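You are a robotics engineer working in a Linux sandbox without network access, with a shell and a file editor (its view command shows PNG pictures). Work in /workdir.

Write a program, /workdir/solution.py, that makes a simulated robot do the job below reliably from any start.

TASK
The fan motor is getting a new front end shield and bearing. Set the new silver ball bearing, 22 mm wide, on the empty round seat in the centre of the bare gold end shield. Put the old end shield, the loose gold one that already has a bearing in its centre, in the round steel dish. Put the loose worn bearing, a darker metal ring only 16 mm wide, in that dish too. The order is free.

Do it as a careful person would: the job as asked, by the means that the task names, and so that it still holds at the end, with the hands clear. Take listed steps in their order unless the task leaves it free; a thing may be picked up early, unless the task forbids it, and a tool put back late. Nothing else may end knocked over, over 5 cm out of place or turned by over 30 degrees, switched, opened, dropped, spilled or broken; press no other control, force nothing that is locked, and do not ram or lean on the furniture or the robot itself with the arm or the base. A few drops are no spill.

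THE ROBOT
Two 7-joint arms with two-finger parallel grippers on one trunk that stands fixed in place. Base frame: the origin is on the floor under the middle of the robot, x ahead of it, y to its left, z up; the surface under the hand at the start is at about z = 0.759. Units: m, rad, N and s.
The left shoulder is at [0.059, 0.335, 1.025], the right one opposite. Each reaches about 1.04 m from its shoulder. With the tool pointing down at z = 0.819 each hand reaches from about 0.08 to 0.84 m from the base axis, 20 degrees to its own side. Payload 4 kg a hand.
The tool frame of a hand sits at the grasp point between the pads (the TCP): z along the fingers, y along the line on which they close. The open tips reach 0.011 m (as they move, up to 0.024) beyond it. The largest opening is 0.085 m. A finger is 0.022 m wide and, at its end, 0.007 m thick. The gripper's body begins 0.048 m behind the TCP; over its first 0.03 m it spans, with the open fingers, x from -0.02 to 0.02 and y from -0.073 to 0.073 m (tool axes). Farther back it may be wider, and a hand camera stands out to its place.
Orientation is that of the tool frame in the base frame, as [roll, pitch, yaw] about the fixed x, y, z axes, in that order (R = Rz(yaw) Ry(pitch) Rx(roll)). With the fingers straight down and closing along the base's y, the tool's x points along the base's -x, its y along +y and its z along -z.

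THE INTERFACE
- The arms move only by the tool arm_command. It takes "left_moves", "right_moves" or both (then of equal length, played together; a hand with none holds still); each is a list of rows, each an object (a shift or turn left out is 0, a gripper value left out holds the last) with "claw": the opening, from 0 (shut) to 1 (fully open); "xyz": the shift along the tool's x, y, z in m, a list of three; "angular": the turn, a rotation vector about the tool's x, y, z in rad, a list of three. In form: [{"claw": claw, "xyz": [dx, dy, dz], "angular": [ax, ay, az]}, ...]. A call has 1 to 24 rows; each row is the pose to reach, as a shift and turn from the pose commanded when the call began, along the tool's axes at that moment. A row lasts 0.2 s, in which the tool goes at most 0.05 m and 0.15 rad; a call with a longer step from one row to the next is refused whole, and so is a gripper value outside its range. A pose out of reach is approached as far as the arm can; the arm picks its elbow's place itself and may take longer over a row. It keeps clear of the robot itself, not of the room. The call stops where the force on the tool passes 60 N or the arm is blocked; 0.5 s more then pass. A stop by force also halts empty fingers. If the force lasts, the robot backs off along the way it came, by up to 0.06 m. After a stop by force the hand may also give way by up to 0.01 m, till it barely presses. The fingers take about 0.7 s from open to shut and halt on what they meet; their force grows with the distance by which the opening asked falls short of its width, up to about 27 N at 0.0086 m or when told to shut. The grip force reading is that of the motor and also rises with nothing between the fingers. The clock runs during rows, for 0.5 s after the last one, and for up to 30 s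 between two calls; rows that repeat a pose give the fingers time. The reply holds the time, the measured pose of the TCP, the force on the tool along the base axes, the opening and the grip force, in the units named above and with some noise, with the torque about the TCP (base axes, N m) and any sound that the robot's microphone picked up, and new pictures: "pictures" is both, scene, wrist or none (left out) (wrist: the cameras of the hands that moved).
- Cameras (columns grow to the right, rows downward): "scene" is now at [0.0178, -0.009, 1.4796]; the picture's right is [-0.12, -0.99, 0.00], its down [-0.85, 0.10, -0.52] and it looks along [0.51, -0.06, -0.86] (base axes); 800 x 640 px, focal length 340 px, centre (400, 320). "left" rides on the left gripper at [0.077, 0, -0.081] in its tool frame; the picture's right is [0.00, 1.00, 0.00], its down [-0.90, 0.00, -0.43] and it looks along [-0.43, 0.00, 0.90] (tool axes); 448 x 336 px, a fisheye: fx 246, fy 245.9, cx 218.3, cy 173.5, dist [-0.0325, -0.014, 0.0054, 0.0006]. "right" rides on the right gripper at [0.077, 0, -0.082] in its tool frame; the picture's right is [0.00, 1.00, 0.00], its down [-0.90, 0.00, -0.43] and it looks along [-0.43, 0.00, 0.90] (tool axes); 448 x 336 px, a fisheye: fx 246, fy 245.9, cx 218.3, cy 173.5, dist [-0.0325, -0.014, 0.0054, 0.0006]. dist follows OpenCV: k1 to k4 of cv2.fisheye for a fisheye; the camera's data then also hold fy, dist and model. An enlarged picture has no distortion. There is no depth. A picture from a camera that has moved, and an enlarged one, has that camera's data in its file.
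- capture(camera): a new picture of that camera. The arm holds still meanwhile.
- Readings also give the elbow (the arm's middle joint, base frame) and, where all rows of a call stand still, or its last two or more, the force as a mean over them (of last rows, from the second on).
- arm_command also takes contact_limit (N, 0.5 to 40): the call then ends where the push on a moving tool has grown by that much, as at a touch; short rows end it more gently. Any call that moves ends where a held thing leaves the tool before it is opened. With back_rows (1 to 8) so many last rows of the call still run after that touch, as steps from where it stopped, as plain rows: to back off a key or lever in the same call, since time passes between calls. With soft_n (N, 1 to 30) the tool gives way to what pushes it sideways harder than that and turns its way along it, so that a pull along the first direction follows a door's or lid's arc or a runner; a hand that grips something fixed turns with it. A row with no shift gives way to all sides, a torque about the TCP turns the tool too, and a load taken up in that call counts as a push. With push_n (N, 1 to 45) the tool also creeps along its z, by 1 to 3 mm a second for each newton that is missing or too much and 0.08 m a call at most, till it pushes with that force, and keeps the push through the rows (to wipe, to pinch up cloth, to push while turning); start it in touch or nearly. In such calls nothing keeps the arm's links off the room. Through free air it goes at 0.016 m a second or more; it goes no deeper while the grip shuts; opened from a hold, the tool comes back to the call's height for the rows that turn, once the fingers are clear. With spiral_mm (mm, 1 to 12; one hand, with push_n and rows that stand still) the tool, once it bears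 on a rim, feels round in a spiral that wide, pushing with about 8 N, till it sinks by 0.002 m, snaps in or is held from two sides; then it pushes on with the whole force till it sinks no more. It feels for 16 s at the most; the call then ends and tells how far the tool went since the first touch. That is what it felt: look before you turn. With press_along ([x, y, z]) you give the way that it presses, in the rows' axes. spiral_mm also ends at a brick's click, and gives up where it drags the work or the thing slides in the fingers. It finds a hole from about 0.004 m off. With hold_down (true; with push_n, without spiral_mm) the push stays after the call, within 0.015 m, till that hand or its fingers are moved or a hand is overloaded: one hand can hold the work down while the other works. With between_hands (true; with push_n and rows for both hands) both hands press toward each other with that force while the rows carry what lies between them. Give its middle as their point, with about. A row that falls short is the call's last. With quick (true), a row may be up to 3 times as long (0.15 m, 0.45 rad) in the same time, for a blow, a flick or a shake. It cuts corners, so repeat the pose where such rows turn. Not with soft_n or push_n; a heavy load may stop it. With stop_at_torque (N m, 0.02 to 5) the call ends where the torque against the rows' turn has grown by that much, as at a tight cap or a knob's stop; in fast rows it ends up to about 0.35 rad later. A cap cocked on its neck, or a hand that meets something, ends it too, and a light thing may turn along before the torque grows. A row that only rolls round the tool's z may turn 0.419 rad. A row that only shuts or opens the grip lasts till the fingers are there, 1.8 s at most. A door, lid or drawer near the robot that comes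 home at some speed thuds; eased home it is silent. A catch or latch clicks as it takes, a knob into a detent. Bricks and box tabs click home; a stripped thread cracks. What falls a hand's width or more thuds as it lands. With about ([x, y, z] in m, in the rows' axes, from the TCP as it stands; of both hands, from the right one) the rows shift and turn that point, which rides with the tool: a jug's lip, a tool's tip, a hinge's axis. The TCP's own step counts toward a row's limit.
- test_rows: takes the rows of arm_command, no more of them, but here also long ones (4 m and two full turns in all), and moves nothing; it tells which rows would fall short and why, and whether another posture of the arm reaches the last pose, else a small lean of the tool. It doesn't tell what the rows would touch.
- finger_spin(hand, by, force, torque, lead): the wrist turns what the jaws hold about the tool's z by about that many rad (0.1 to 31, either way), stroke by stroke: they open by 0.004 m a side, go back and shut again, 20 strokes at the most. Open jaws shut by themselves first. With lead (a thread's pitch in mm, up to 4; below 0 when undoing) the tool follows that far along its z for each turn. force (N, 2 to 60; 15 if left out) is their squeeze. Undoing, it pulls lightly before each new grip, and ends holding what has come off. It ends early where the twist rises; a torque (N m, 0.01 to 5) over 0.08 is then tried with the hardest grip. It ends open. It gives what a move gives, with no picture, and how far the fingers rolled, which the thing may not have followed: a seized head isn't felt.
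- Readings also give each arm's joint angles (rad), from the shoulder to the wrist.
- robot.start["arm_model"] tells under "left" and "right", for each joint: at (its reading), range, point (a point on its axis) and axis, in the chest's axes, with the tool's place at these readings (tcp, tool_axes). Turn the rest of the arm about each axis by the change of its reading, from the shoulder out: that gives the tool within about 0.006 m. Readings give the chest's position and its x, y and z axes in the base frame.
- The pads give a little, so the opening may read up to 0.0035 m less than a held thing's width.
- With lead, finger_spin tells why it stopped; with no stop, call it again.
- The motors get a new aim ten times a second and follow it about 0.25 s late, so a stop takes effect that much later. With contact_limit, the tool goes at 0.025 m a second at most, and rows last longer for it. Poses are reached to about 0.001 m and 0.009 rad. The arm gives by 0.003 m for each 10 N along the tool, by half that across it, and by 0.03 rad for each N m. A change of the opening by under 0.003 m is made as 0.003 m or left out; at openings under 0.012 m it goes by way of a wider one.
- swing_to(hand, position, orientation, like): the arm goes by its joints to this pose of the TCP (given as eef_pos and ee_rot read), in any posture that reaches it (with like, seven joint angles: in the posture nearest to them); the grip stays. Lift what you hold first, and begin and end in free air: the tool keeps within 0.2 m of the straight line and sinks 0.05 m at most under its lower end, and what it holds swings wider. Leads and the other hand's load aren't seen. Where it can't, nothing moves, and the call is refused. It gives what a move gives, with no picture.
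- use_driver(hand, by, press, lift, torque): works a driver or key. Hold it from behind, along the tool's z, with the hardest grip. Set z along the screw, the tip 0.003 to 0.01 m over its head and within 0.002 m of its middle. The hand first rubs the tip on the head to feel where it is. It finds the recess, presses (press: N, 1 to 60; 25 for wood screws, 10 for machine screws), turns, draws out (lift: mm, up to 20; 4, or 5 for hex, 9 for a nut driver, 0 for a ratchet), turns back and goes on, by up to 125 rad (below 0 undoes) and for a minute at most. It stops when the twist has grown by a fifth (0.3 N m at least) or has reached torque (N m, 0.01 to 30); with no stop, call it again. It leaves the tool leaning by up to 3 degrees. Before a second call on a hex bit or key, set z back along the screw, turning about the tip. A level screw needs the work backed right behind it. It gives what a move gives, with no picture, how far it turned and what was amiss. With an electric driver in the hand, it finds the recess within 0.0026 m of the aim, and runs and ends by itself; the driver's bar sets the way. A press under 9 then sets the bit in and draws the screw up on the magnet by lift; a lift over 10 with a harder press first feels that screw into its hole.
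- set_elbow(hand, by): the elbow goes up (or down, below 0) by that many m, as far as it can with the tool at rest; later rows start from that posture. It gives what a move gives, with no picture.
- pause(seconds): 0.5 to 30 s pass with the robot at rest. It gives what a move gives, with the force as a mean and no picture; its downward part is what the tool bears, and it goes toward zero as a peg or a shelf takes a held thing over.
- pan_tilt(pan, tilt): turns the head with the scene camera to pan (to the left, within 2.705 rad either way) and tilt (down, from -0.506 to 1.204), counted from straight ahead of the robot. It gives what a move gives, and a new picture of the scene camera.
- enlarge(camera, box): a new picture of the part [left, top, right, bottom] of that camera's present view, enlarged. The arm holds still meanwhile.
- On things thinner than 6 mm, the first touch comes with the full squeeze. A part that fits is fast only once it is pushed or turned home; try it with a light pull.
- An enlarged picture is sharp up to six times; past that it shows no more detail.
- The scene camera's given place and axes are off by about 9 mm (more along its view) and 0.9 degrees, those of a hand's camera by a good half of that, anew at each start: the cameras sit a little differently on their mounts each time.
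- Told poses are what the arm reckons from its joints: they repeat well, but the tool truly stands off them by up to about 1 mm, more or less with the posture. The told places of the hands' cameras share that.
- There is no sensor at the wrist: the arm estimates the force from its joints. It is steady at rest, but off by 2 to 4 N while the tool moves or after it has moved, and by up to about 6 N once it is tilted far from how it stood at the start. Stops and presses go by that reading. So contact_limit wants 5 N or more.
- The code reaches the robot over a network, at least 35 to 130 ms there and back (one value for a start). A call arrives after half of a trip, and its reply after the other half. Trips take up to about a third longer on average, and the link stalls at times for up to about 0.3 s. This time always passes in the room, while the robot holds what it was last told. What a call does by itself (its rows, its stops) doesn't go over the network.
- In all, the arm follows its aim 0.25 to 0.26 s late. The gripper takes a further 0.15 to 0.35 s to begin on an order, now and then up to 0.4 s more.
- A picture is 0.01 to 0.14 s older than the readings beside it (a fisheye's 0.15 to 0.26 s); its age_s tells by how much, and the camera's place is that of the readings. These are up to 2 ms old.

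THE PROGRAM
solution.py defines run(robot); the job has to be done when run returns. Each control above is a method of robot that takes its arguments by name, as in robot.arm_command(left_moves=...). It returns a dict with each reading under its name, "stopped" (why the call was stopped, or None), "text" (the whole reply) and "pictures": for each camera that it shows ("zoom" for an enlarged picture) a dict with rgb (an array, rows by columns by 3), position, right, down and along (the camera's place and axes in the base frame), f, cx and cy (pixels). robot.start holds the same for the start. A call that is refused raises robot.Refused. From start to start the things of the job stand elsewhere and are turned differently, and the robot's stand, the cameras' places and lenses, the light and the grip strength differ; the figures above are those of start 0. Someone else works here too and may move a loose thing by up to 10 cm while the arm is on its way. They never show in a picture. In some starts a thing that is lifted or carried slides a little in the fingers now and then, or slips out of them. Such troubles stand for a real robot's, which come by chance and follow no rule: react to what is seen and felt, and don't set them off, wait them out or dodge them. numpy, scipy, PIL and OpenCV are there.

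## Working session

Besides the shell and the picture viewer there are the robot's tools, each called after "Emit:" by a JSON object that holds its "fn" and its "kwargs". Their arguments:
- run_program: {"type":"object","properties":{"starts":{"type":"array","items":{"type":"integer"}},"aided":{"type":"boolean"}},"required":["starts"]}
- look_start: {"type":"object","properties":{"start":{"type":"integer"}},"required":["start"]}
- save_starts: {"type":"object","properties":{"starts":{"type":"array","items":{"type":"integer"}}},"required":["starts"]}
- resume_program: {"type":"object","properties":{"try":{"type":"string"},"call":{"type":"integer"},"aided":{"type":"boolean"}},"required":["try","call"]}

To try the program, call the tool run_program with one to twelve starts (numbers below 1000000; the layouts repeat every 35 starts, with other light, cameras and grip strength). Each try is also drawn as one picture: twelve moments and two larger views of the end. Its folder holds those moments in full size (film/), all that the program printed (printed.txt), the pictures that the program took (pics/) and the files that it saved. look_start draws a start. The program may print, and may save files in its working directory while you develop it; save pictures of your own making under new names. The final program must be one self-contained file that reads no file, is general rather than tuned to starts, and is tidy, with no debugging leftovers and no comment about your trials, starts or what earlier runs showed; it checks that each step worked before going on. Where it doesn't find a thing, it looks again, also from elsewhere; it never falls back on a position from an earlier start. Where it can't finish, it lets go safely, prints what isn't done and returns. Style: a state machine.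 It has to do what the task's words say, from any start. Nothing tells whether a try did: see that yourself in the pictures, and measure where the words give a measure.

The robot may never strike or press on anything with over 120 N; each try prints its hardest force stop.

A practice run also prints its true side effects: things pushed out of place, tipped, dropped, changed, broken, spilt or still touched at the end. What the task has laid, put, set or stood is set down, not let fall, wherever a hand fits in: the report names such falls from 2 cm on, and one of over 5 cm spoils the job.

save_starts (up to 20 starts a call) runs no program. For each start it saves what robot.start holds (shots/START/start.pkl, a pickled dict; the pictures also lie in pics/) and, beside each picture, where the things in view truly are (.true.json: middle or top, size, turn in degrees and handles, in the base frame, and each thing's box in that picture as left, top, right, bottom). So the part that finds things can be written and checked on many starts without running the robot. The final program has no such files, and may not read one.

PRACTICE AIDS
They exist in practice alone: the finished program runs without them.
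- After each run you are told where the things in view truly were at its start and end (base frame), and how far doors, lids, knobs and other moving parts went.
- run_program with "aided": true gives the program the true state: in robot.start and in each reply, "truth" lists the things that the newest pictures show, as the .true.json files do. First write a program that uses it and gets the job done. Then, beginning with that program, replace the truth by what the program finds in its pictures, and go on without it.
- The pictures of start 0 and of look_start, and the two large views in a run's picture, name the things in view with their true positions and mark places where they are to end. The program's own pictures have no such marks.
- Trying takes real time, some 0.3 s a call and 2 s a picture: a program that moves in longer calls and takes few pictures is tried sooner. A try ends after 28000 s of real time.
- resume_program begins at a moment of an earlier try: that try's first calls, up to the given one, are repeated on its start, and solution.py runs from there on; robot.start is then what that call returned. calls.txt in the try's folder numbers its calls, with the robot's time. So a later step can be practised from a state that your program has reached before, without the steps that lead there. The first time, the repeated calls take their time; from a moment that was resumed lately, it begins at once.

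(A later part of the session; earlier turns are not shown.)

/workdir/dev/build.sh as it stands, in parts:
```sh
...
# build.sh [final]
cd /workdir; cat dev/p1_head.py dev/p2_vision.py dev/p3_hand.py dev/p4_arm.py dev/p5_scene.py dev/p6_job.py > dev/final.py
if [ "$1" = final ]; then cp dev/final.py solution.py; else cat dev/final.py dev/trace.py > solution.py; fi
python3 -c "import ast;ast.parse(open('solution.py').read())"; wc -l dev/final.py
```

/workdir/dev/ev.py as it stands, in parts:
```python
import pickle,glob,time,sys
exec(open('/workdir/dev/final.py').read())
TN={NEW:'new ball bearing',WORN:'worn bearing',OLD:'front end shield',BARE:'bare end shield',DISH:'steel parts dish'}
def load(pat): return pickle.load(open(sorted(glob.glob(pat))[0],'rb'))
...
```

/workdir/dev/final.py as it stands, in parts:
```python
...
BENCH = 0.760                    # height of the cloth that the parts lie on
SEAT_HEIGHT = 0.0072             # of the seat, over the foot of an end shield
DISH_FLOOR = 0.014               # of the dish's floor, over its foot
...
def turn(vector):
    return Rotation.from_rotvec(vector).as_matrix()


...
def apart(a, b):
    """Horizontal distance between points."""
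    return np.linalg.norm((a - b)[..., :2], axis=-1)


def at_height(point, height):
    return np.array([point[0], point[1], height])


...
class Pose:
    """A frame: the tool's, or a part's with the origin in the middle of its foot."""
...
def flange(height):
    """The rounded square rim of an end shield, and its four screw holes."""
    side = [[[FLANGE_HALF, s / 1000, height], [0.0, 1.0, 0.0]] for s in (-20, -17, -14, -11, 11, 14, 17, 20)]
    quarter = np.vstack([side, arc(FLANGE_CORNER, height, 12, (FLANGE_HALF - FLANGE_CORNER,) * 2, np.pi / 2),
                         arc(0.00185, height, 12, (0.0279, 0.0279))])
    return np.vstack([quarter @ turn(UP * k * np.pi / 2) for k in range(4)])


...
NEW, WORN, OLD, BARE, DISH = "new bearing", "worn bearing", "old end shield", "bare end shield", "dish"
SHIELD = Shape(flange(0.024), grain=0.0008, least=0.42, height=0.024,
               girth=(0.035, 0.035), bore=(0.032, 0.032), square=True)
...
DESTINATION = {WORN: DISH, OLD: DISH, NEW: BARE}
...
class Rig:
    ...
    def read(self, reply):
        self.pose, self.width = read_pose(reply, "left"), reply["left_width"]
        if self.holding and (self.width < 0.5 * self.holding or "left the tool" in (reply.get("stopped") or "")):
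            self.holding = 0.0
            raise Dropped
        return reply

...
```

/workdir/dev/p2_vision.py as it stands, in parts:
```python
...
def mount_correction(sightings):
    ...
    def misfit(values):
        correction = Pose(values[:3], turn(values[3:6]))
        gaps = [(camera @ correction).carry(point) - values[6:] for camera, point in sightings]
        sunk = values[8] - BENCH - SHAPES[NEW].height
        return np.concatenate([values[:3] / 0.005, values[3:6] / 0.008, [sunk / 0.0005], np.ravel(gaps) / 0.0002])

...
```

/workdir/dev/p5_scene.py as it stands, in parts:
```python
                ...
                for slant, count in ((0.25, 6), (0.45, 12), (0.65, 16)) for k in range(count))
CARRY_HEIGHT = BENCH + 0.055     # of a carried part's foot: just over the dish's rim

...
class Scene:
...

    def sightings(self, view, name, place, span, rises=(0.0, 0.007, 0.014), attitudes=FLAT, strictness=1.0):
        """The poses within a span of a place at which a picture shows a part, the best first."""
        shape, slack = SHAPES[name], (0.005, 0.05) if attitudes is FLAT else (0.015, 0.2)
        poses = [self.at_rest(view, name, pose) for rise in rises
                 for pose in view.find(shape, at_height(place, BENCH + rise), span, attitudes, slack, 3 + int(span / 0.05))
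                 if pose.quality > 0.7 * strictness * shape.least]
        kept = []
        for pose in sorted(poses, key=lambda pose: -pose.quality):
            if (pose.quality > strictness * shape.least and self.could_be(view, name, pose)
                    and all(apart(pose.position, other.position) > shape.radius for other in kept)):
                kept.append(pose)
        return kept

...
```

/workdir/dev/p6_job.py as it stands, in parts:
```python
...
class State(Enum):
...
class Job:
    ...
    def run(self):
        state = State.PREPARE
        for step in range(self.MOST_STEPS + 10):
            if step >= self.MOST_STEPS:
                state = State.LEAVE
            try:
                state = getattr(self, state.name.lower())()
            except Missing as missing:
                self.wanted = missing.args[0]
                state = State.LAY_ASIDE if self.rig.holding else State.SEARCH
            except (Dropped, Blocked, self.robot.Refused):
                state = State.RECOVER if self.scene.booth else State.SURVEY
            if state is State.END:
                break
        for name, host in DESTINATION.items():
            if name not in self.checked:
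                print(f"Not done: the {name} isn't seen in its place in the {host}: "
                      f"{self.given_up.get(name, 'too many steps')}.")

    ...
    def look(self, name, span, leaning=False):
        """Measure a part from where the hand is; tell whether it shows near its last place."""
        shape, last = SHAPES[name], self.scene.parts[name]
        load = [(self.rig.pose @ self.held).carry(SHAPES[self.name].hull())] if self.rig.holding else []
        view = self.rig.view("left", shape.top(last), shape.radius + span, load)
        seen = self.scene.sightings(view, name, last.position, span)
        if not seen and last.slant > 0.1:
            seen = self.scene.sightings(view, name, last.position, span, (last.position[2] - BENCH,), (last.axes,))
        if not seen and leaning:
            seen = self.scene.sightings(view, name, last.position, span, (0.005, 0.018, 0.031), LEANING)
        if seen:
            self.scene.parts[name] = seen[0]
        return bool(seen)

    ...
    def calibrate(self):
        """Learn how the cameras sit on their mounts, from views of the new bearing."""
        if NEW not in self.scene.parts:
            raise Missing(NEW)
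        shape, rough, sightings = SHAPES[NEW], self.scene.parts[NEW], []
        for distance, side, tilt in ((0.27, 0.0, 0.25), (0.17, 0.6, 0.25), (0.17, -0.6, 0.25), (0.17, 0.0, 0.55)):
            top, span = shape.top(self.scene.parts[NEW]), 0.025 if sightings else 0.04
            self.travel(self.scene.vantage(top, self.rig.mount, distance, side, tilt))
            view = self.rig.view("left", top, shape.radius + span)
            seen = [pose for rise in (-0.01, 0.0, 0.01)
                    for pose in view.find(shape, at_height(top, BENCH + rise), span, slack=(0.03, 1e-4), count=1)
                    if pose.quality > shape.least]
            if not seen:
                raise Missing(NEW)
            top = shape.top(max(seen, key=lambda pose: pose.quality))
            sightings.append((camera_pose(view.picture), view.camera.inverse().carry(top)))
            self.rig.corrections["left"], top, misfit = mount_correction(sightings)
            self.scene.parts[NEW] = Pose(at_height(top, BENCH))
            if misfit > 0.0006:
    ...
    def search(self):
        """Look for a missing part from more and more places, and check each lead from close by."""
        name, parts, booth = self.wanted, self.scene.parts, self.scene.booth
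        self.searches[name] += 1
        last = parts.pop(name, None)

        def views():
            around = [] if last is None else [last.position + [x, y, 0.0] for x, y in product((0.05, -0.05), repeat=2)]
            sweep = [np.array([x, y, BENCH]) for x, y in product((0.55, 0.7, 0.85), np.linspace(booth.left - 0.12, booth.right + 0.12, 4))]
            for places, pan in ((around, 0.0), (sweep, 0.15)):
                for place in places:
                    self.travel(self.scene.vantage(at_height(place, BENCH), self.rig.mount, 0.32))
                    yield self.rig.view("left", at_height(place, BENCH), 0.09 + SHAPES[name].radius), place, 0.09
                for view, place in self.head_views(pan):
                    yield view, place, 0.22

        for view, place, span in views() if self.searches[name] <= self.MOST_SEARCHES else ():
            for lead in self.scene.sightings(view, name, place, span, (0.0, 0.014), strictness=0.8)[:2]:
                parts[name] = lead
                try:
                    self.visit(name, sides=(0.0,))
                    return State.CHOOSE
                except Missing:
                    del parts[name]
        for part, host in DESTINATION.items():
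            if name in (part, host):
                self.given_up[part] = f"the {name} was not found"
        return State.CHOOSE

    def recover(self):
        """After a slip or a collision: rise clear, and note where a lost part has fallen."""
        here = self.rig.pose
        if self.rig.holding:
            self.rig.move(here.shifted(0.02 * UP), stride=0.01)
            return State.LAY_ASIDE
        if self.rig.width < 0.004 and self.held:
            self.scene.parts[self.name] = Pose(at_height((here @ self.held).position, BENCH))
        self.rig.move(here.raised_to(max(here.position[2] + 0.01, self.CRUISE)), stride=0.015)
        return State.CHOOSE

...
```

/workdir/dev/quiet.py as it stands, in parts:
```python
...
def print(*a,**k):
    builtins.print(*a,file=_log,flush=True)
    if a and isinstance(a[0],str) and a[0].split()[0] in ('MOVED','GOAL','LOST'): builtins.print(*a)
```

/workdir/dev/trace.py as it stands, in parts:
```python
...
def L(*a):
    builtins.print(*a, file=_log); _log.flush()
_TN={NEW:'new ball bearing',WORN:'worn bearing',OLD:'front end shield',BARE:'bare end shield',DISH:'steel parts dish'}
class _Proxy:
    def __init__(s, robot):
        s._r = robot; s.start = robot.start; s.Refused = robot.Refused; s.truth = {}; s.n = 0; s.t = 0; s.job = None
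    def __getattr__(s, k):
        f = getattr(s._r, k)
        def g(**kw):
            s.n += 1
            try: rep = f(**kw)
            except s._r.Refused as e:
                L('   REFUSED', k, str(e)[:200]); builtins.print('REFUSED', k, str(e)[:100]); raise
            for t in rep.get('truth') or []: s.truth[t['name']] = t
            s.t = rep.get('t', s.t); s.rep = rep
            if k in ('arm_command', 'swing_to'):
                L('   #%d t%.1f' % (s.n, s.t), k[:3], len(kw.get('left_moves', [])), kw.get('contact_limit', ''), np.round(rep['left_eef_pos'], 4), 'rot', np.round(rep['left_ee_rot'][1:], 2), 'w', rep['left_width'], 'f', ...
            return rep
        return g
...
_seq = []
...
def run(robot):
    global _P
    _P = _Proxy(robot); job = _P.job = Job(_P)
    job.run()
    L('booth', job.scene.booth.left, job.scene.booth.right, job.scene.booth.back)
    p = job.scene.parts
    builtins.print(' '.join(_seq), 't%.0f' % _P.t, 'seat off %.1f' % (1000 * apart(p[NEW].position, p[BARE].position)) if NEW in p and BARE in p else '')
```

Emit:
{"fn": "run_program", "kwargs": {"starts": [15,1,3,4,5,6,8,9], "aided": true}}

```text
start 15: the program ran to its end; ended at 191 s after 129 calls; force stops 0; side effects: none; picture: runs/010_start15/film.png
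truly, at the start (base frame, m): worn bearing middle [0.771, 0.098, 0.763], turned 170.0 degrees; steel parts dish middle [0.655, -0.234, 0.781], turned -88.0 degrees; front end shield middle [0.79, 0.001, 0.772], turned -38.0 degrees; dish top [0.655, -0.234, 0.774], turned -88.0 degrees; new ball bearing middle [0.66, 0.08, 0.763], turned -90.0 degrees; bearing seat top [0.64, -0.003, 0.767], turned -38.0 degrees; plain yoke clamp middle [0.718, -0.121, 0.763], turned 22.0 degrees; bare end shield middle [0.64, -0.003, 0.772], turned -38.0 degrees; steel-bushed yoke clamp middle [0.782, -0.354, 0.763], turned -40.0 degrees
truly, at the end (base frame, m): worn bearing middle [0.684, -0.261, 0.777], turned 132.0 degrees; steel parts dish middle [0.655, -0.234, 0.781], turned -88.0 degrees; front end shield middle [0.645, -0.23, 0.786], turned -27.0 degrees; dish top [0.655, -0.234, 0.774], turned -88.0 degrees; new ball bearing middle [0.64, -0.003, 0.771], turned -98.0 degrees; bearing seat top [0.64, -0.003, 0.767], turned -38.0 degrees
truly, parts that move: left front guard clip turns from 0 (shut) to 90 (open) degrees: 90 at the start, 90 to 90 on the way, 90 at the end; right front guard clip turns from 0 (shut) to 90 (open) degrees: 90 at the start, 90 to 90 on the way, 90 at the end; rotor shaft turns from 0 (shut) to 360 (open) degrees: 0 at the start, 0 to 0 on the way, 0 at the end
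cal:Non gra:wor gra:old gra:new t191 seat off 0.1

start 1: the program ran to its end; ended at 238 s after 158 calls; force stops 0; side effects: none; picture: runs/010_start1/film.png
truly, at the start (base frame, m): steel parts dish middle [0.715, -0.17, 0.781], turned -90.0 degrees; front end shield middle [0.84, 0.051, 0.772], turned -38.0 degrees; dish top [0.715, -0.17, 0.774], turned -90.0 degrees; new ball bearing middle [0.726, 0.116, 0.763], turned -118.0 degrees; bearing seat top [0.695, 0.03, 0.767], turned -90.0 degrees; bare end shield middle [0.695, 0.03, 0.772], turned -90.0 degrees; left front guard clip middle [0.848, 0.242, 0.838], turned to 90.0 degrees (shut 0.0, open 90.0); plain yoke clamp middle [0.768, -0.071, 0.763], turned 22.0 degrees
truly, at the end (base frame, m): worn bearing middle [0.746, -0.194, 0.777], turned -125.0 degrees; steel parts dish middle [0.715, -0.17, 0.781], turned -90.0 degrees; front end shield middle [0.705, -0.167, 0.786], turned -21.0 degrees; dish top [0.715, -0.17, 0.774], turned -90.0 degrees; new ball bearing middle [0.695, 0.03, 0.771], turned -127.0 degrees; bearing seat top [0.695, 0.03, 0.767], turned -91.0 degrees
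truly, parts that move: left front guard clip turns from 0 (shut) to 90 (open) degrees: 90 at the start, 90 to 90 on the way, 90 at the end; right front guard clip turns from 0 (shut) to 90 (open) degrees: 90 at the start, 90 to 90 on the way, 90 at the end; rotor shaft turns from 0 (shut) to 360 (open) degrees: 0 at the start, 0 to 0 on the way, 0 at the end
cal:Non gra:wor gra:old Dropped(grasp#68) gra:old gra:new t238 seat off 0.2

start 3: the program ran to its end; ended at 187 s after 127 calls; force stops 0; side effects: none; picture: runs/010_start3/film.png
truly, at the start (base frame, m): steel parts dish middle [0.664, -0.206, 0.781], turned -79.0 degrees; front end shield middle [0.79, 0.101, 0.772], turned -38.0 degrees; dish top [0.664, -0.206, 0.774], turned -79.0 degrees; new ball bearing middle [0.614, 0.163, 0.763], turned -34.0 degrees; bearing seat top [0.645, 0.08, 0.767], turned -90.0 degrees; bare end shield middle [0.645, 0.08, 0.772], turned -90.0 degrees
truly, at the end (base frame, m): worn bearing middle [0.694, -0.232, 0.777], turned -133.0 degrees; steel parts dish middle [0.664, -0.206, 0.781], turned -79.0 degrees; front end shield middle [0.657, -0.198, 0.786], turned -41.0 degrees; dish top [0.664, -0.206, 0.774], turned -79.0 degrees; new ball bearing middle [0.645, 0.08, 0.771], turned -40.0 degrees; bearing seat top [0.645, 0.08, 0.767], turned -90.0 degrees
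truly, parts that move: left front guard clip turns from 0 (shut) to 90 (open) degrees: 90 at the start, 90 to 90 on the way, 90 at the end; right front guard clip turns from 0 (shut) to 90 (open) degrees: 90 at the start, 90 to 90 on the way, 90 at the end; rotor shaft turns from 0 (shut) to 360 (open) degrees: 0 at the start, 0 to 0 on the way, 0 at the end; meter switch turns from 0 (shut) to 90 (open) degrees: 0 at the start, 0 to 0 on the way, 0 at the end
cal:Non gra:wor gra:old gra:new t187 seat off 0.2

start 4: the program ran to its end; ended at 187 s after 127 calls; force stops 0; side effects: none; picture: runs/010_start4/film.png
truly, at the start (base frame, m): steel parts dish middle [0.665, -0.12, 0.781], turned -90.0 degrees; front end shield middle [0.79, 0.101, 0.772], turned -38.0 degrees; dish top [0.665, -0.12, 0.774], turned -90.0 degrees; new ball bearing middle [0.679, 0.166, 0.763], turned 144.0 degrees; bearing seat top [0.645, 0.08, 0.767], turned -90.0 degrees; bare end shield middle [0.645, 0.08, 0.772], turned -90.0 degrees
truly, at the end (base frame, m): worn bearing middle [0.697, -0.143, 0.777], turned -139.0 degrees; steel parts dish middle [0.665, -0.12, 0.781], turned -90.0 degrees; front end shield middle [0.657, -0.113, 0.786], turned -54.0 degrees; dish top [0.665, -0.12, 0.774], turned -90.0 degrees; new ball bearing middle [0.645, 0.08, 0.771], turned 137.0 degrees; bearing seat top [0.645, 0.08, 0.767], turned -90.0 degrees
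truly, parts that move: right front guard clip turns from 0 (shut) to 90 (open) degrees: 90 at the start, 90 to 90 on the way, 90 at the end; rotor shaft turns from 0 (shut) to 360 (open) degrees: 0 at the start, 0 to 0 on the way, 0 at the end
cal:Non gra:wor gra:old gra:new t187 seat off 0.1

start 5: the program ran to its end; ended at 189 s after 133 calls; force stops 0; side effects: none; picture: runs/010_start5/film.png
truly, at the start (base frame, m): steel parts dish middle [0.665, -0.12, 0.781], turned -90.0 degrees; front end shield middle [0.79, 0.101, 0.772], turned -38.0 degrees; dish top [0.665, -0.12, 0.774], turned -90.0 degrees; new ball bearing middle [0.616, 0.199, 0.763], turned -144.0 degrees; bearing seat top [0.645, 0.08, 0.767], turned -90.0 degrees; bare end shield middle [0.645, 0.08, 0.772], turned -90.0 degrees; plain yoke clamp middle [0.718, -0.021, 0.763], turned 22.0 degrees
truly, at the end (base frame, m): worn bearing middle [0.696, -0.143, 0.777], turned -127.0 degrees; steel parts dish middle [0.665, -0.12, 0.781], turned -90.0 degrees; front end shield middle [0.657, -0.113, 0.786], turned -19.0 degrees; dish top [0.665, -0.12, 0.774], turned -90.0 degrees; new ball bearing middle [0.645, 0.08, 0.771], turned -154.0 degrees; bearing seat top [0.645, 0.08, 0.767], turned -90.0 degrees
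truly, parts that move: left front guard clip turns from 0 (shut) to 90 (open) degrees: 90 at the start, 90 to 90 on the way, 90 at the end; right front guard clip turns from 0 (shut) to 90 (open) degrees: 90 at the start, 90 to 90 on the way, 90 at the end; rotor shaft turns from 0 (shut) to 360 (open) degrees: 0 at the start, 0 to 0 on the way, 0 at the end
cal:Non gra:wor gra:old gra:new t189 seat off 0.1

start 6: the program ran to its end; ended at 193 s after 124 calls; force stops 0; side effects: none; picture: runs/010_start6/film.png
truly, at the start (base frame, m): worn bearing middle [0.777, 0.192, 0.763], turned -90.0 degrees; steel parts dish middle [0.647, -0.163, 0.781], turned 7.0 degrees; front end shield middle [0.79, 0.101, 0.772], turned -38.0 degrees; dish top [0.647, -0.163, 0.774], turned 7.0 degrees; new ball bearing middle [0.612, 0.198, 0.763], turned 132.0 degrees; bearing seat top [0.629, 0.093, 0.767], turned -55.0 degrees; bare end shield middle [0.629, 0.093, 0.772], turned -55.0 degrees; left front guard clip middle [0.798, 0.292, 0.838], turned to 90.0 degrees (shut 0.0, open 90.0); motor cover middle [0.864, 0.236, 0.865], turned -3.0 degrees; plain yoke clamp middle [0.718, -0.021, 0.763], turned 22.0 degrees
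truly, at the end (base frame, m): worn bearing middle [0.677, -0.188, 0.777], turned -131.0 degrees; steel parts dish middle [0.647, -0.163, 0.781], turned 7.0 degrees; front end shield middle [0.639, -0.155, 0.786], turned -23.0 degrees; dish top [0.647, -0.163, 0.774], turned 7.0 degrees; new ball bearing middle [0.629, 0.093, 0.771], turned 122.0 degrees; bearing seat top [0.629, 0.093, 0.767], turned -55.0 degrees
truly, parts that move: left front guard clip turns from 0 (shut) to 90 (open) degrees: 90 at the start, 90 to 90 on the way, 90 at the end; right front guard clip turns from 0 (shut) to 90 (open) degrees: 90 at the start, 90 to 90 on the way, 90 at the end; rotor shaft turns from 0 (shut) to 360 (open) degrees: 0 at the start, 0 to 0 on the way, 0 at the end
cal:Non gra:wor gra:old gra:new t193 seat off 0.2

start 8: the program ran to its end; ended at 185 s after 127 calls; force stops 0; side effects: none; picture: runs/010_start8/film.png
truly, at the start (base frame, m): worn bearing middle [0.727, 0.142, 0.763], turned -90.0 degrees; steel parts dish middle [0.615, -0.17, 0.781], turned -90.0 degrees; front end shield middle [0.74, 0.051, 0.772], turned -38.0 degrees; dish top [0.615, -0.17, 0.774], turned -90.0 degrees; new ball bearing middle [0.595, 0.148, 0.763], turned -148.0 degrees; bearing seat top [0.595, 0.03, 0.767], turned -90.0 degrees; plain yoke clamp middle [0.668, -0.071, 0.763], turned 22.0 degrees; bare end shield middle [0.595, 0.03, 0.772], turned -90.0 degrees; left front guard clip middle [0.748, 0.242, 0.838], turned to 90.0 degrees (shut 0.0, open 90.0); steel-bushed yoke clamp middle [0.732, -0.304, 0.763], turned -40.0 degrees; cross-head screwdriver middle [0.805, -0.222, 0.771], turned 43.0 degrees; motor cover middle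 [0.814, 0.186, 0.865], turned -3.0 degrees; green motor lead middle [0.816, -0.154, 0.768]; base cap middle [0.826, -0.271, 0.764], turned -90.0 degrees; rotor shaft middle [0.875, -0.097, 0.797], turned to 0.0 degrees (shut 0.0, open 360.0); wound stator middle [0.875, -0.094, 0.797], turned -91.0 degrees
truly, at the end (base frame, m): worn bearing middle [0.644, -0.196, 0.777], turned -149.0 degrees; steel parts dish middle [0.615, -0.17, 0.781], turned -90.0 degrees; front end shield middle [0.607, -0.162, 0.786], turned -43.0 degrees; dish top [0.615, -0.17, 0.774], turned -90.0 degrees; new ball bearing middle [0.596, 0.029, 0.771], turned -162.0 degrees; bearing seat top [0.596, 0.029, 0.767], turned -90.0 degrees; meter switch middle [0.616, -0.56, 0.782], turned to 0.0 degrees (shut 0.0, open 90.0)
truly, parts that move: left front guard clip turns from 0 (shut) to 90 (open) degrees: 90 at the start, 90 to 90 on the way, 90 at the end; rotor shaft turns from 0 (shut) to 360 (open) degrees: 0 at the start, 0 to 0 on the way, 0 at the end; meter switch turns from 0 (shut) to 90 (open) degrees: 0 at the start, 0 to 0 on the way, 0 at the end; right front guard clip turns from 0 (shut) to 90 (open) degrees: 90 at the start, 90 to 90 on the way, 90 at the end
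cal:Non gra:wor gra:old gra:new t185 seat off 0.1

start 9: the program ran to its end; ended at 194 s after 139 calls; force stops 0; side effects: none; picture: runs/010_start9/film.png
truly, at the start (base frame, m): worn bearing middle [0.708, 0.144, 0.763], turned -178.0 degrees; steel parts dish middle [0.615, -0.17, 0.781], turned -90.0 degrees; front end shield middle [0.74, 0.051, 0.772], turned -38.0 degrees; dish top [0.615, -0.17, 0.774], turned -90.0 degrees; new ball bearing middle [0.582, 0.115, 0.763], turned 25.0 degrees; bearing seat top [0.595, 0.03, 0.767], turned -90.0 degrees; plain yoke clamp middle [0.668, -0.071, 0.763], turned 22.0 degrees; bare end shield middle [0.595, 0.03, 0.772], turned -90.0 degrees; steel-bushed yoke clamp middle [0.732, -0.304, 0.763], turned -40.0 degrees; cross-head screwdriver middle [0.805, -0.222, 0.771], turned 43.0 degrees; green motor lead middle [0.816, -0.154, 0.768]; base cap middle [0.826, -0.271, 0.764], turned -90.0 degrees; left front guard clip middle [0.748, 0.242, 0.838], turned to 90.0 degrees (shut 0.0, open 90.0); rotor shaft middle [0.875, -0.097, 0.797], turned to 0.0 degrees (shut 0.0, open 360.0); wound stator middle [0.875, -0.094, 0.797], turned -91.0 degrees
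truly, at the end (base frame, m): worn bearing middle [0.644, -0.196, 0.777], turned 156.0 degrees; steel parts dish middle [0.615, -0.17, 0.781], turned -90.0 degrees; front end shield middle [0.607, -0.163, 0.786], turned -43.0 degrees; dish top [0.615, -0.17, 0.774], turned -90.0 degrees; new ball bearing middle [0.595, 0.03, 0.771], turned 17.0 degrees; bearing seat top [0.595, 0.03, 0.767], turned -90.0 degrees; meter switch middle [0.616, -0.56, 0.782], turned to 0.0 degrees (shut 0.0, open 90.0)
truly, parts that move: left front guard clip turns from 0 (shut) to 90 (open) degrees: 90 at the start, 90 to 90 on the way, 90 at the end; rotor shaft turns from 0 (shut) to 360 (open) degrees: 0 at the start, 0 to 0 on the way, 0 at the end; meter switch turns from 0 (shut) to 90 (open) degrees: 0 at the start, 0 to 0 on the way, 0 at the end; right front guard clip turns from 0 (shut) to 90 (open) degrees: 90 at the start, 90 to 90 on the way, 90 at the end
cal:Non gra:wor gra:old gra:new t194 seat off 0.2
```

View /workdir/runs/010_start1/film.png

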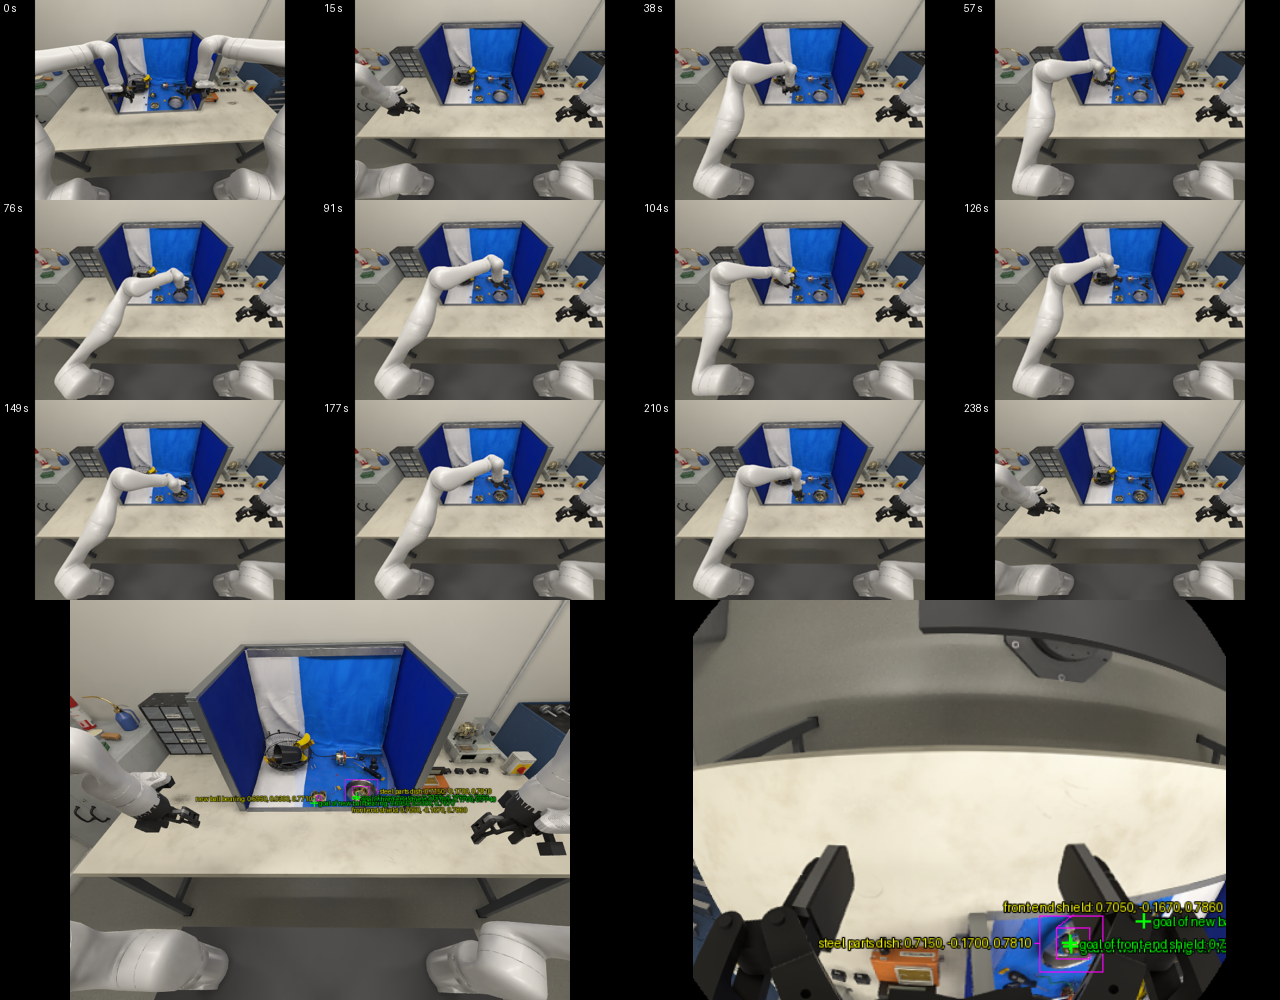

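```bash
cd /workdir; cat > dev/summ.py <<'E'
import sys,glob,re,collections,numpy as np
Q=collections.defaultdict(list); miss=collections.defaultdict(list); E=collections.defaultdict(list)
for f in sorted(sum((glob.glob(a+'/log.txt') for a in sys.argv[1:]),[])):
    st=''; r=f.split('/')[1]; v=''; mis=''
    for l in open(f):
        if l.startswith('=='): st=l.split()[1]
        if l.startswith('   view'): v=l.split()[1]
        if l.startswith('   mount'): mis=l.strip()
        m=re.match(r'   see (\w+)[a-z ]*(\[.*?\])? ?(q[\d.]+)?',l)
        if m and st!='SURVEY':
            if m.group(3):
                z=float(m.group(2).strip('[]').split()[2]); k=(st,m.group(1),'up' if z>0.764 else 'bench'); Q[k].append(float(m.group(3)[1:]))
                e=re.search(r'err \[(.*?)\]',l)
                if e: E[k].append([float(x) for x in e.group(1).split()])
            else: miss[(st,m.group(1))].append(r[4:]+':'+v)
    print(r,mis)
for k in sorted(Q):
    e=np.array(E[k]) if E[k] else np.zeros((1,3))
    print(k,len(Q[k]),'q min %.2f med %.2f'%(min(Q[k]),np.median(Q[k])),'err mean',np.round(e.mean(0),1),'max',np.round(abs(e).max(0),1))
for k in miss: print('MISS',k,miss[k])
E
python3 dev/summ.py 'runs/010_*'; awk '/== GRASP old/{c++} c==1' runs/010_start1/log.txt | cut -c1-210 | head -32
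```

```text
010_start1 mount [-0.9  4.7 -6.5] [-0.02  0.04  0.  ] misfit 0.08 err [ 0.3 -0.3 -0. ] tilt 0
010_start15 mount [ 0.4 -4.5  2.2] [-0.26 -0.57  0.1 ] misfit 0.14 err [-0.   0.1  0.2] tilt 0
010_start3 mount [-2.5  2.4 18.9] [-0.48 -0.33  0.05] misfit 0.14 err [ 0.4 -1.4  0.2] tilt 0
010_start4 mount [ 3.3  1.  -5.2] [-0.28 -0.26 -0.01] misfit 0.06 err [-0.3 -0.4 -0. ] tilt 0
010_start5 mount [ 1.2 -1.2 -1.3] [-0.42  0.09  0.09] misfit 0.05 err [0.2 0.  0. ] tilt 0
010_start6 mount [ -1.8  -1.2 -16.8] [ 0.25  0.53 -0.03] misfit 0.17 err [ 0.2 -1.1 -0.2] tilt 0
010_start8 mount [-1.3  0.7 -2.4] [-0.09  0.32 -0.01] misfit 0.11 err [-0.5 -0.8 -0.1] tilt 0
010_start9 mount [ 0.1 -0.5  0.4] [-0.27 -0.1  -0.02] misfit 0.08 err [0.2 0.2 0. ] tilt 0
('CARRY', 'bare', 'bench') 8 q min 0.69 med 0.76 err mean [ 0.  -0.4 -0.4] max [0.4 1.4 0.9]
('CARRY', 'dish', 'bench') 17 q min 0.80 med 0.92 err mean [ 1.  -0.4  0.1] max [1.7 1.5 1.5]
('GRASP', 'new', 'bench') 8 q min 0.93 med 1.00 err mean [ 0.1 -0.4  0. ] max [0.4 1.3 0. ]
('GRASP', 'old', 'bench') 9 q min 0.79 med 0.82 err mean [ 0.1 -0.1 -0.7] max [0.6 1.  1.3]
('GRASP', 'worn', 'bench') 8 q min 0.92 med 0.97 err mean [ 0.1 -0.3  0. ] max [0.6 1.2 0. ]
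('INSPECT', 'bare', 'bench') 16 q min 0.73 med 0.93 err mean [ 0.2 -0.4 -0.8] max [0.9 1.3 1.5]
('INSPECT', 'dish', 'bench') 57 q min 0.92 med 0.98 err mean [ 0.7 -0.5  0. ] max [1.4 2.  0. ]
('INSPECT', 'new', 'bench') 8 q min 0.97 med 1.00 err mean [ 0.1 -0.3  0. ] max [0.8 1.  0. ]
('INSPECT', 'new', 'up') 8 q min 1.00 med 1.00 err mean [ 0.1 -0.5 -0.7] max [0.9 0.9 1.3]
('INSPECT', 'old', 'bench') 9 q min 0.85 med 0.91 err mean [ 0.1 -0.1 -1.3] max [0.6 1.  2. ]
('INSPECT', 'old', 'up') 16 q min 0.73 med 0.83 err mean [-0.1 -0.2 -1.8] max [1.  1.7 2.7]
('INSPECT', 'worn', 'bench') 8 q min 0.88 med 0.96 err mean [ 0.1 -0.5  0. ] max [0.7 1.3 0. ]
('INSPECT', 'worn', 'up') 24 q min 0.92 med 0.96 err mean [-0.3 -0.3  0. ] max [1.2 2.1 0. ]
== GRASP old end shield t101 #59
   grasp plan old end shield cost 9.2 open 0.085 [0.8345 0.0552 0.7864] tilt 36 az -38
   #60 t103.9 arm 7  [0.799  0.0816 0.847 ] rot [-0.64 -0.66] w 0.0851 f [ 1. -0. -1.] q6 0.44 el [0.42 0.35 1.24] 
   #61 t106.1 arm 8 8 [0.8169 0.0683 0.816 ] rot [-0.64 -0.66] w 0.0851 f [ 0. -0. -0.] q6 0.45 el [0.44 0.34 1.21] 
   view v063 left [0.84  0.051 0.783] 0.057
   see old end shield [0.8402 0.0508 0.7592] q0.79 sl0 err [ 0.2 -0.2 -0.8] tilt 0
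   #64 t110.9 arm 13 8 [0.8341 0.055  0.7855] rot [-0.63 -0.66] w 0.0851 f [ 1. -0. -1.] q6 0.46 el [0.45 0.32 1.18] 
   #65 t111.9 arm 1  [0.8342 0.0553 0.788 ] rot [-0.64 -0.67] w 0.0851 f [ 1. -0. -2.] q6 0.47 el [0.45 0.32 1.18] 
   #66 t112.7 arm 1  [0.8345 0.055  0.7868] rot [-0.63 -0.67] w 0.0851 f [ 1. -0. -2.] q6 0.47 el [0.45 0.32 1.18] 
   #67 t115.0 arm 3  [0.8345 0.0551 0.7869] rot [-0.63 -0.67] w 0.0692 f [ 1. -1. -2.] q6 0.47 el [0.45 0.32 1.18] 
   #68 t117.0 arm 5  [0.8342 0.0548 0.8425] rot [-0.64 -0.67] w 0.046 f [ 2. -1. -1.] q6 0.56 el [0.44 0.32 1.2 ] stopped in row 5 (left hand): the held thing left the tool; the commanded pose is now the measur
   !! Dropped ()
== RECOVER old end shield t117 #68
   #69 t117.8 arm 1  [0.8337 0.0548 0.8518] rot [-0.63 -0.67] w 0.0 f [-0. -0. -2.] q6 0.58 el [0.44 0.32 1.21] 
== CHOOSE old end shield t118 #69
== INSPECT old end shield t118 #69
   #70 t121.0 arm 13  [ 0.6884 -0.1497  0.9251] rot [-0.45 -0.66] w 0.0851 f [-1.  0. -1.] q6 0.98 el [0.38 0.17 1.25] 
   view v072 left [ 0.716 -0.17   0.802] 0.114
   see dish [ 0.7162 -0.1704  0.76  ] q0.99 sl0 err [ 1.2 -0.4  0. ] tilt 0
   #73 t126.2 arm 12  [0.8082 0.063  0.8951] rot [-0.45 -0.34] w 0.0851 f [ 0. -0. -1.] q6 0.90 el [0.41 0.26 1.24] 
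   view v075 left [0.84  0.051 0.783] 0.085
   see old end shield [0.8356 0.0609 0.7587] q0.91 sl0 err [ 0.6 -0.1 -1.3] tilt 0
```

```bash
cd /workdir; python3 - <<'E'
def sub(f,*pairs):
    s=open('/workdir/dev/'+f).read()
    for a,b in pairs:
        assert a in s,(f,a)
        s=s.replace(a,b)
    open('/workdir/dev/'+f,'w').write(s)
sub('p1_head.py',("flange(0.024)","flange(0.023)"))
sub('p2_vision.py',("values[:3] / 0.005, values[3:6] / 0.008","values[:3] / [0.004, 0.004, 0.012], values[3:6] / 0.008"),
 ("        return np.concatenate([values[:3] / [0.004, 0.004, 0.012], values[3:6] / 0.008, [sunk / 0.0005], np.ravel(gaps) / 0.0002])",
  "        return np.concatenate([values[:3] / [0.004, 0.004, 0.012], values[3:6] / 0.008,\n                               [sunk / 0.0005], np.ravel(gaps) / 0.0002])"))
sub('p5_scene.py',("CARRY_HEIGHT = BENCH","RESTING = (0.0, SEAT_HEIGHT, DISH_FLOOR)          # heights over the bench at which parts lie\nANY_HEIGHT = (-0.024, -0.012, 0.0, 0.012, 0.024)  # and seem to lie, to a camera that isn't calibrated\nCARRY_HEIGHT = BENCH"),
 ("rises=(0.0, 0.007, 0.014)","rises=RESTING"))
sub('p6_job.py',("for rise in (-0.01, 0.0, 0.01)\n","for rise in ANY_HEIGHT\n"),
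 ("        seen = self.scene.sightings(view, name, last.position, span)\n","        seen = self.scene.sightings(view, name, last.position, span, RESTING if self.calibrated else ANY_HEIGHT)\n"),
 ("""            except (Dropped, Blocked, self.robot.Refused):
""","""            except Dropped:
                self.scene.parts[self.name] = Pose(at_height((self.rig.pose @ self.held).position, BENCH))
                state = State.RECOVER
            except (Blocked, self.robot.Refused):
"""),
 ("""        if self.rig.width < 0.004 and self.held:
            self.scene.parts[self.name] = Pose(at_height((here @ self.held).position, BENCH))
""",""),
 ('"""After a slip or a collision: rise clear, and note where a lost part has fallen."""','"""After a slip or a collision: rise clear."""'),
 ("place, span, (0.0, 0.014), strictness=0.8)","place, span, (-0.012, 0.0, 0.014), strictness=0.8)"))
sub('trace.py',("            try: rep = f(**kw)\n","            try: rep = _inject(s, f, kw) if k == 'arm_command' and INJECT else f(**kw)\n"),
 ("class _Proxy:","""INJECT = {}
def _inject(s, f, kw):
    job = s.job; rig = job.rig
    plan = INJECT.get(s.key, {})
    if not rig.holding or 'left_moves' not in kw or not plan.get(job.name) or 'xyz' not in kw['left_moves'][0]: return f(**kw)
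    d = plan[job.name][0]; host = job.scene.parts[DESTINATION[job.name]].position
    at = lambda r: (rig.pose @ Pose(np.array(r['xyz']), turn(r['angular'])) @ job.held).position
    rows = kw['left_moves']; prev = {'xyz': [0, 0, 0], 'angular': [0, 0, 0]}
    for i, r in enumerate(rows):
        if apart(at(r), host) <= d and at(r)[2] > BENCH + 0.045:
            for u in np.linspace(0.1, 1, 10):
                q = {c: list(np.array(prev[c]) * (1 - u) + u * np.array(r[c])) for c in ('xyz', 'angular')}
                if apart(at(q), host) <= d: break
            plan[job.name].pop(0)
            f(left_moves=rows[:i] + [q]); f(left_moves=[{'claw': min(1, (rig.holding + 0.008) / 0.085)}] * 2)
            rep = f(left_moves=[{'claw': 0.0}] * 2); L('   INJECTED drop', job.name, d, np.round(at(q), 4)); _seq.append('[inj %.3f]' % d)
            return rep
        prev = r
    return f(**kw)
class _Proxy:"""),
 ("job = _P.job = Job(_P)\n","job = _P.job = Job(_P)\n    _P.key = _KEYS.get(tuple(np.round(robot.start['left_eef_pos'], 3)))\n"))
import pickle,numpy as np
K={tuple(float(x) for x in np.round(pickle.load(open(f'/workdir/shots/{i}/start.pkl','rb'))['left_eef_pos'],3)):i for i in range(35)}
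print(len(K))
open('/workdir/dev/keys.py','w').write('_KEYS = '+repr(K)+'\n')
E
sed -i 's#cat dev/final.py dev/trace.py > solution.py#cat dev/final.py dev/trace.py dev/keys.py $2 > solution.py#' dev/build.sh
cat > dev/inj.py <<'E'
INJECT = {
 10: {WORN: [0.090], OLD: [0.135], NEW: [0.058]},
 11: {WORN: [0.081], OLD: [0.105], NEW: [0.045]},
 12: {WORN: [0.073], OLD: [0.085], NEW: [0.034]},
 13: {WORN: [0.062], OLD: [0.070], NEW: [0.022]},
 14: {WORN: [0.24], OLD: [0.050], NEW: [0.012]},
 18: {WORN: [0.02], OLD: [0.025], NEW: [0.003]},
}
E
dev/build.sh dev dev/inj.py
```

```text
35
1057 dev/final.py
```

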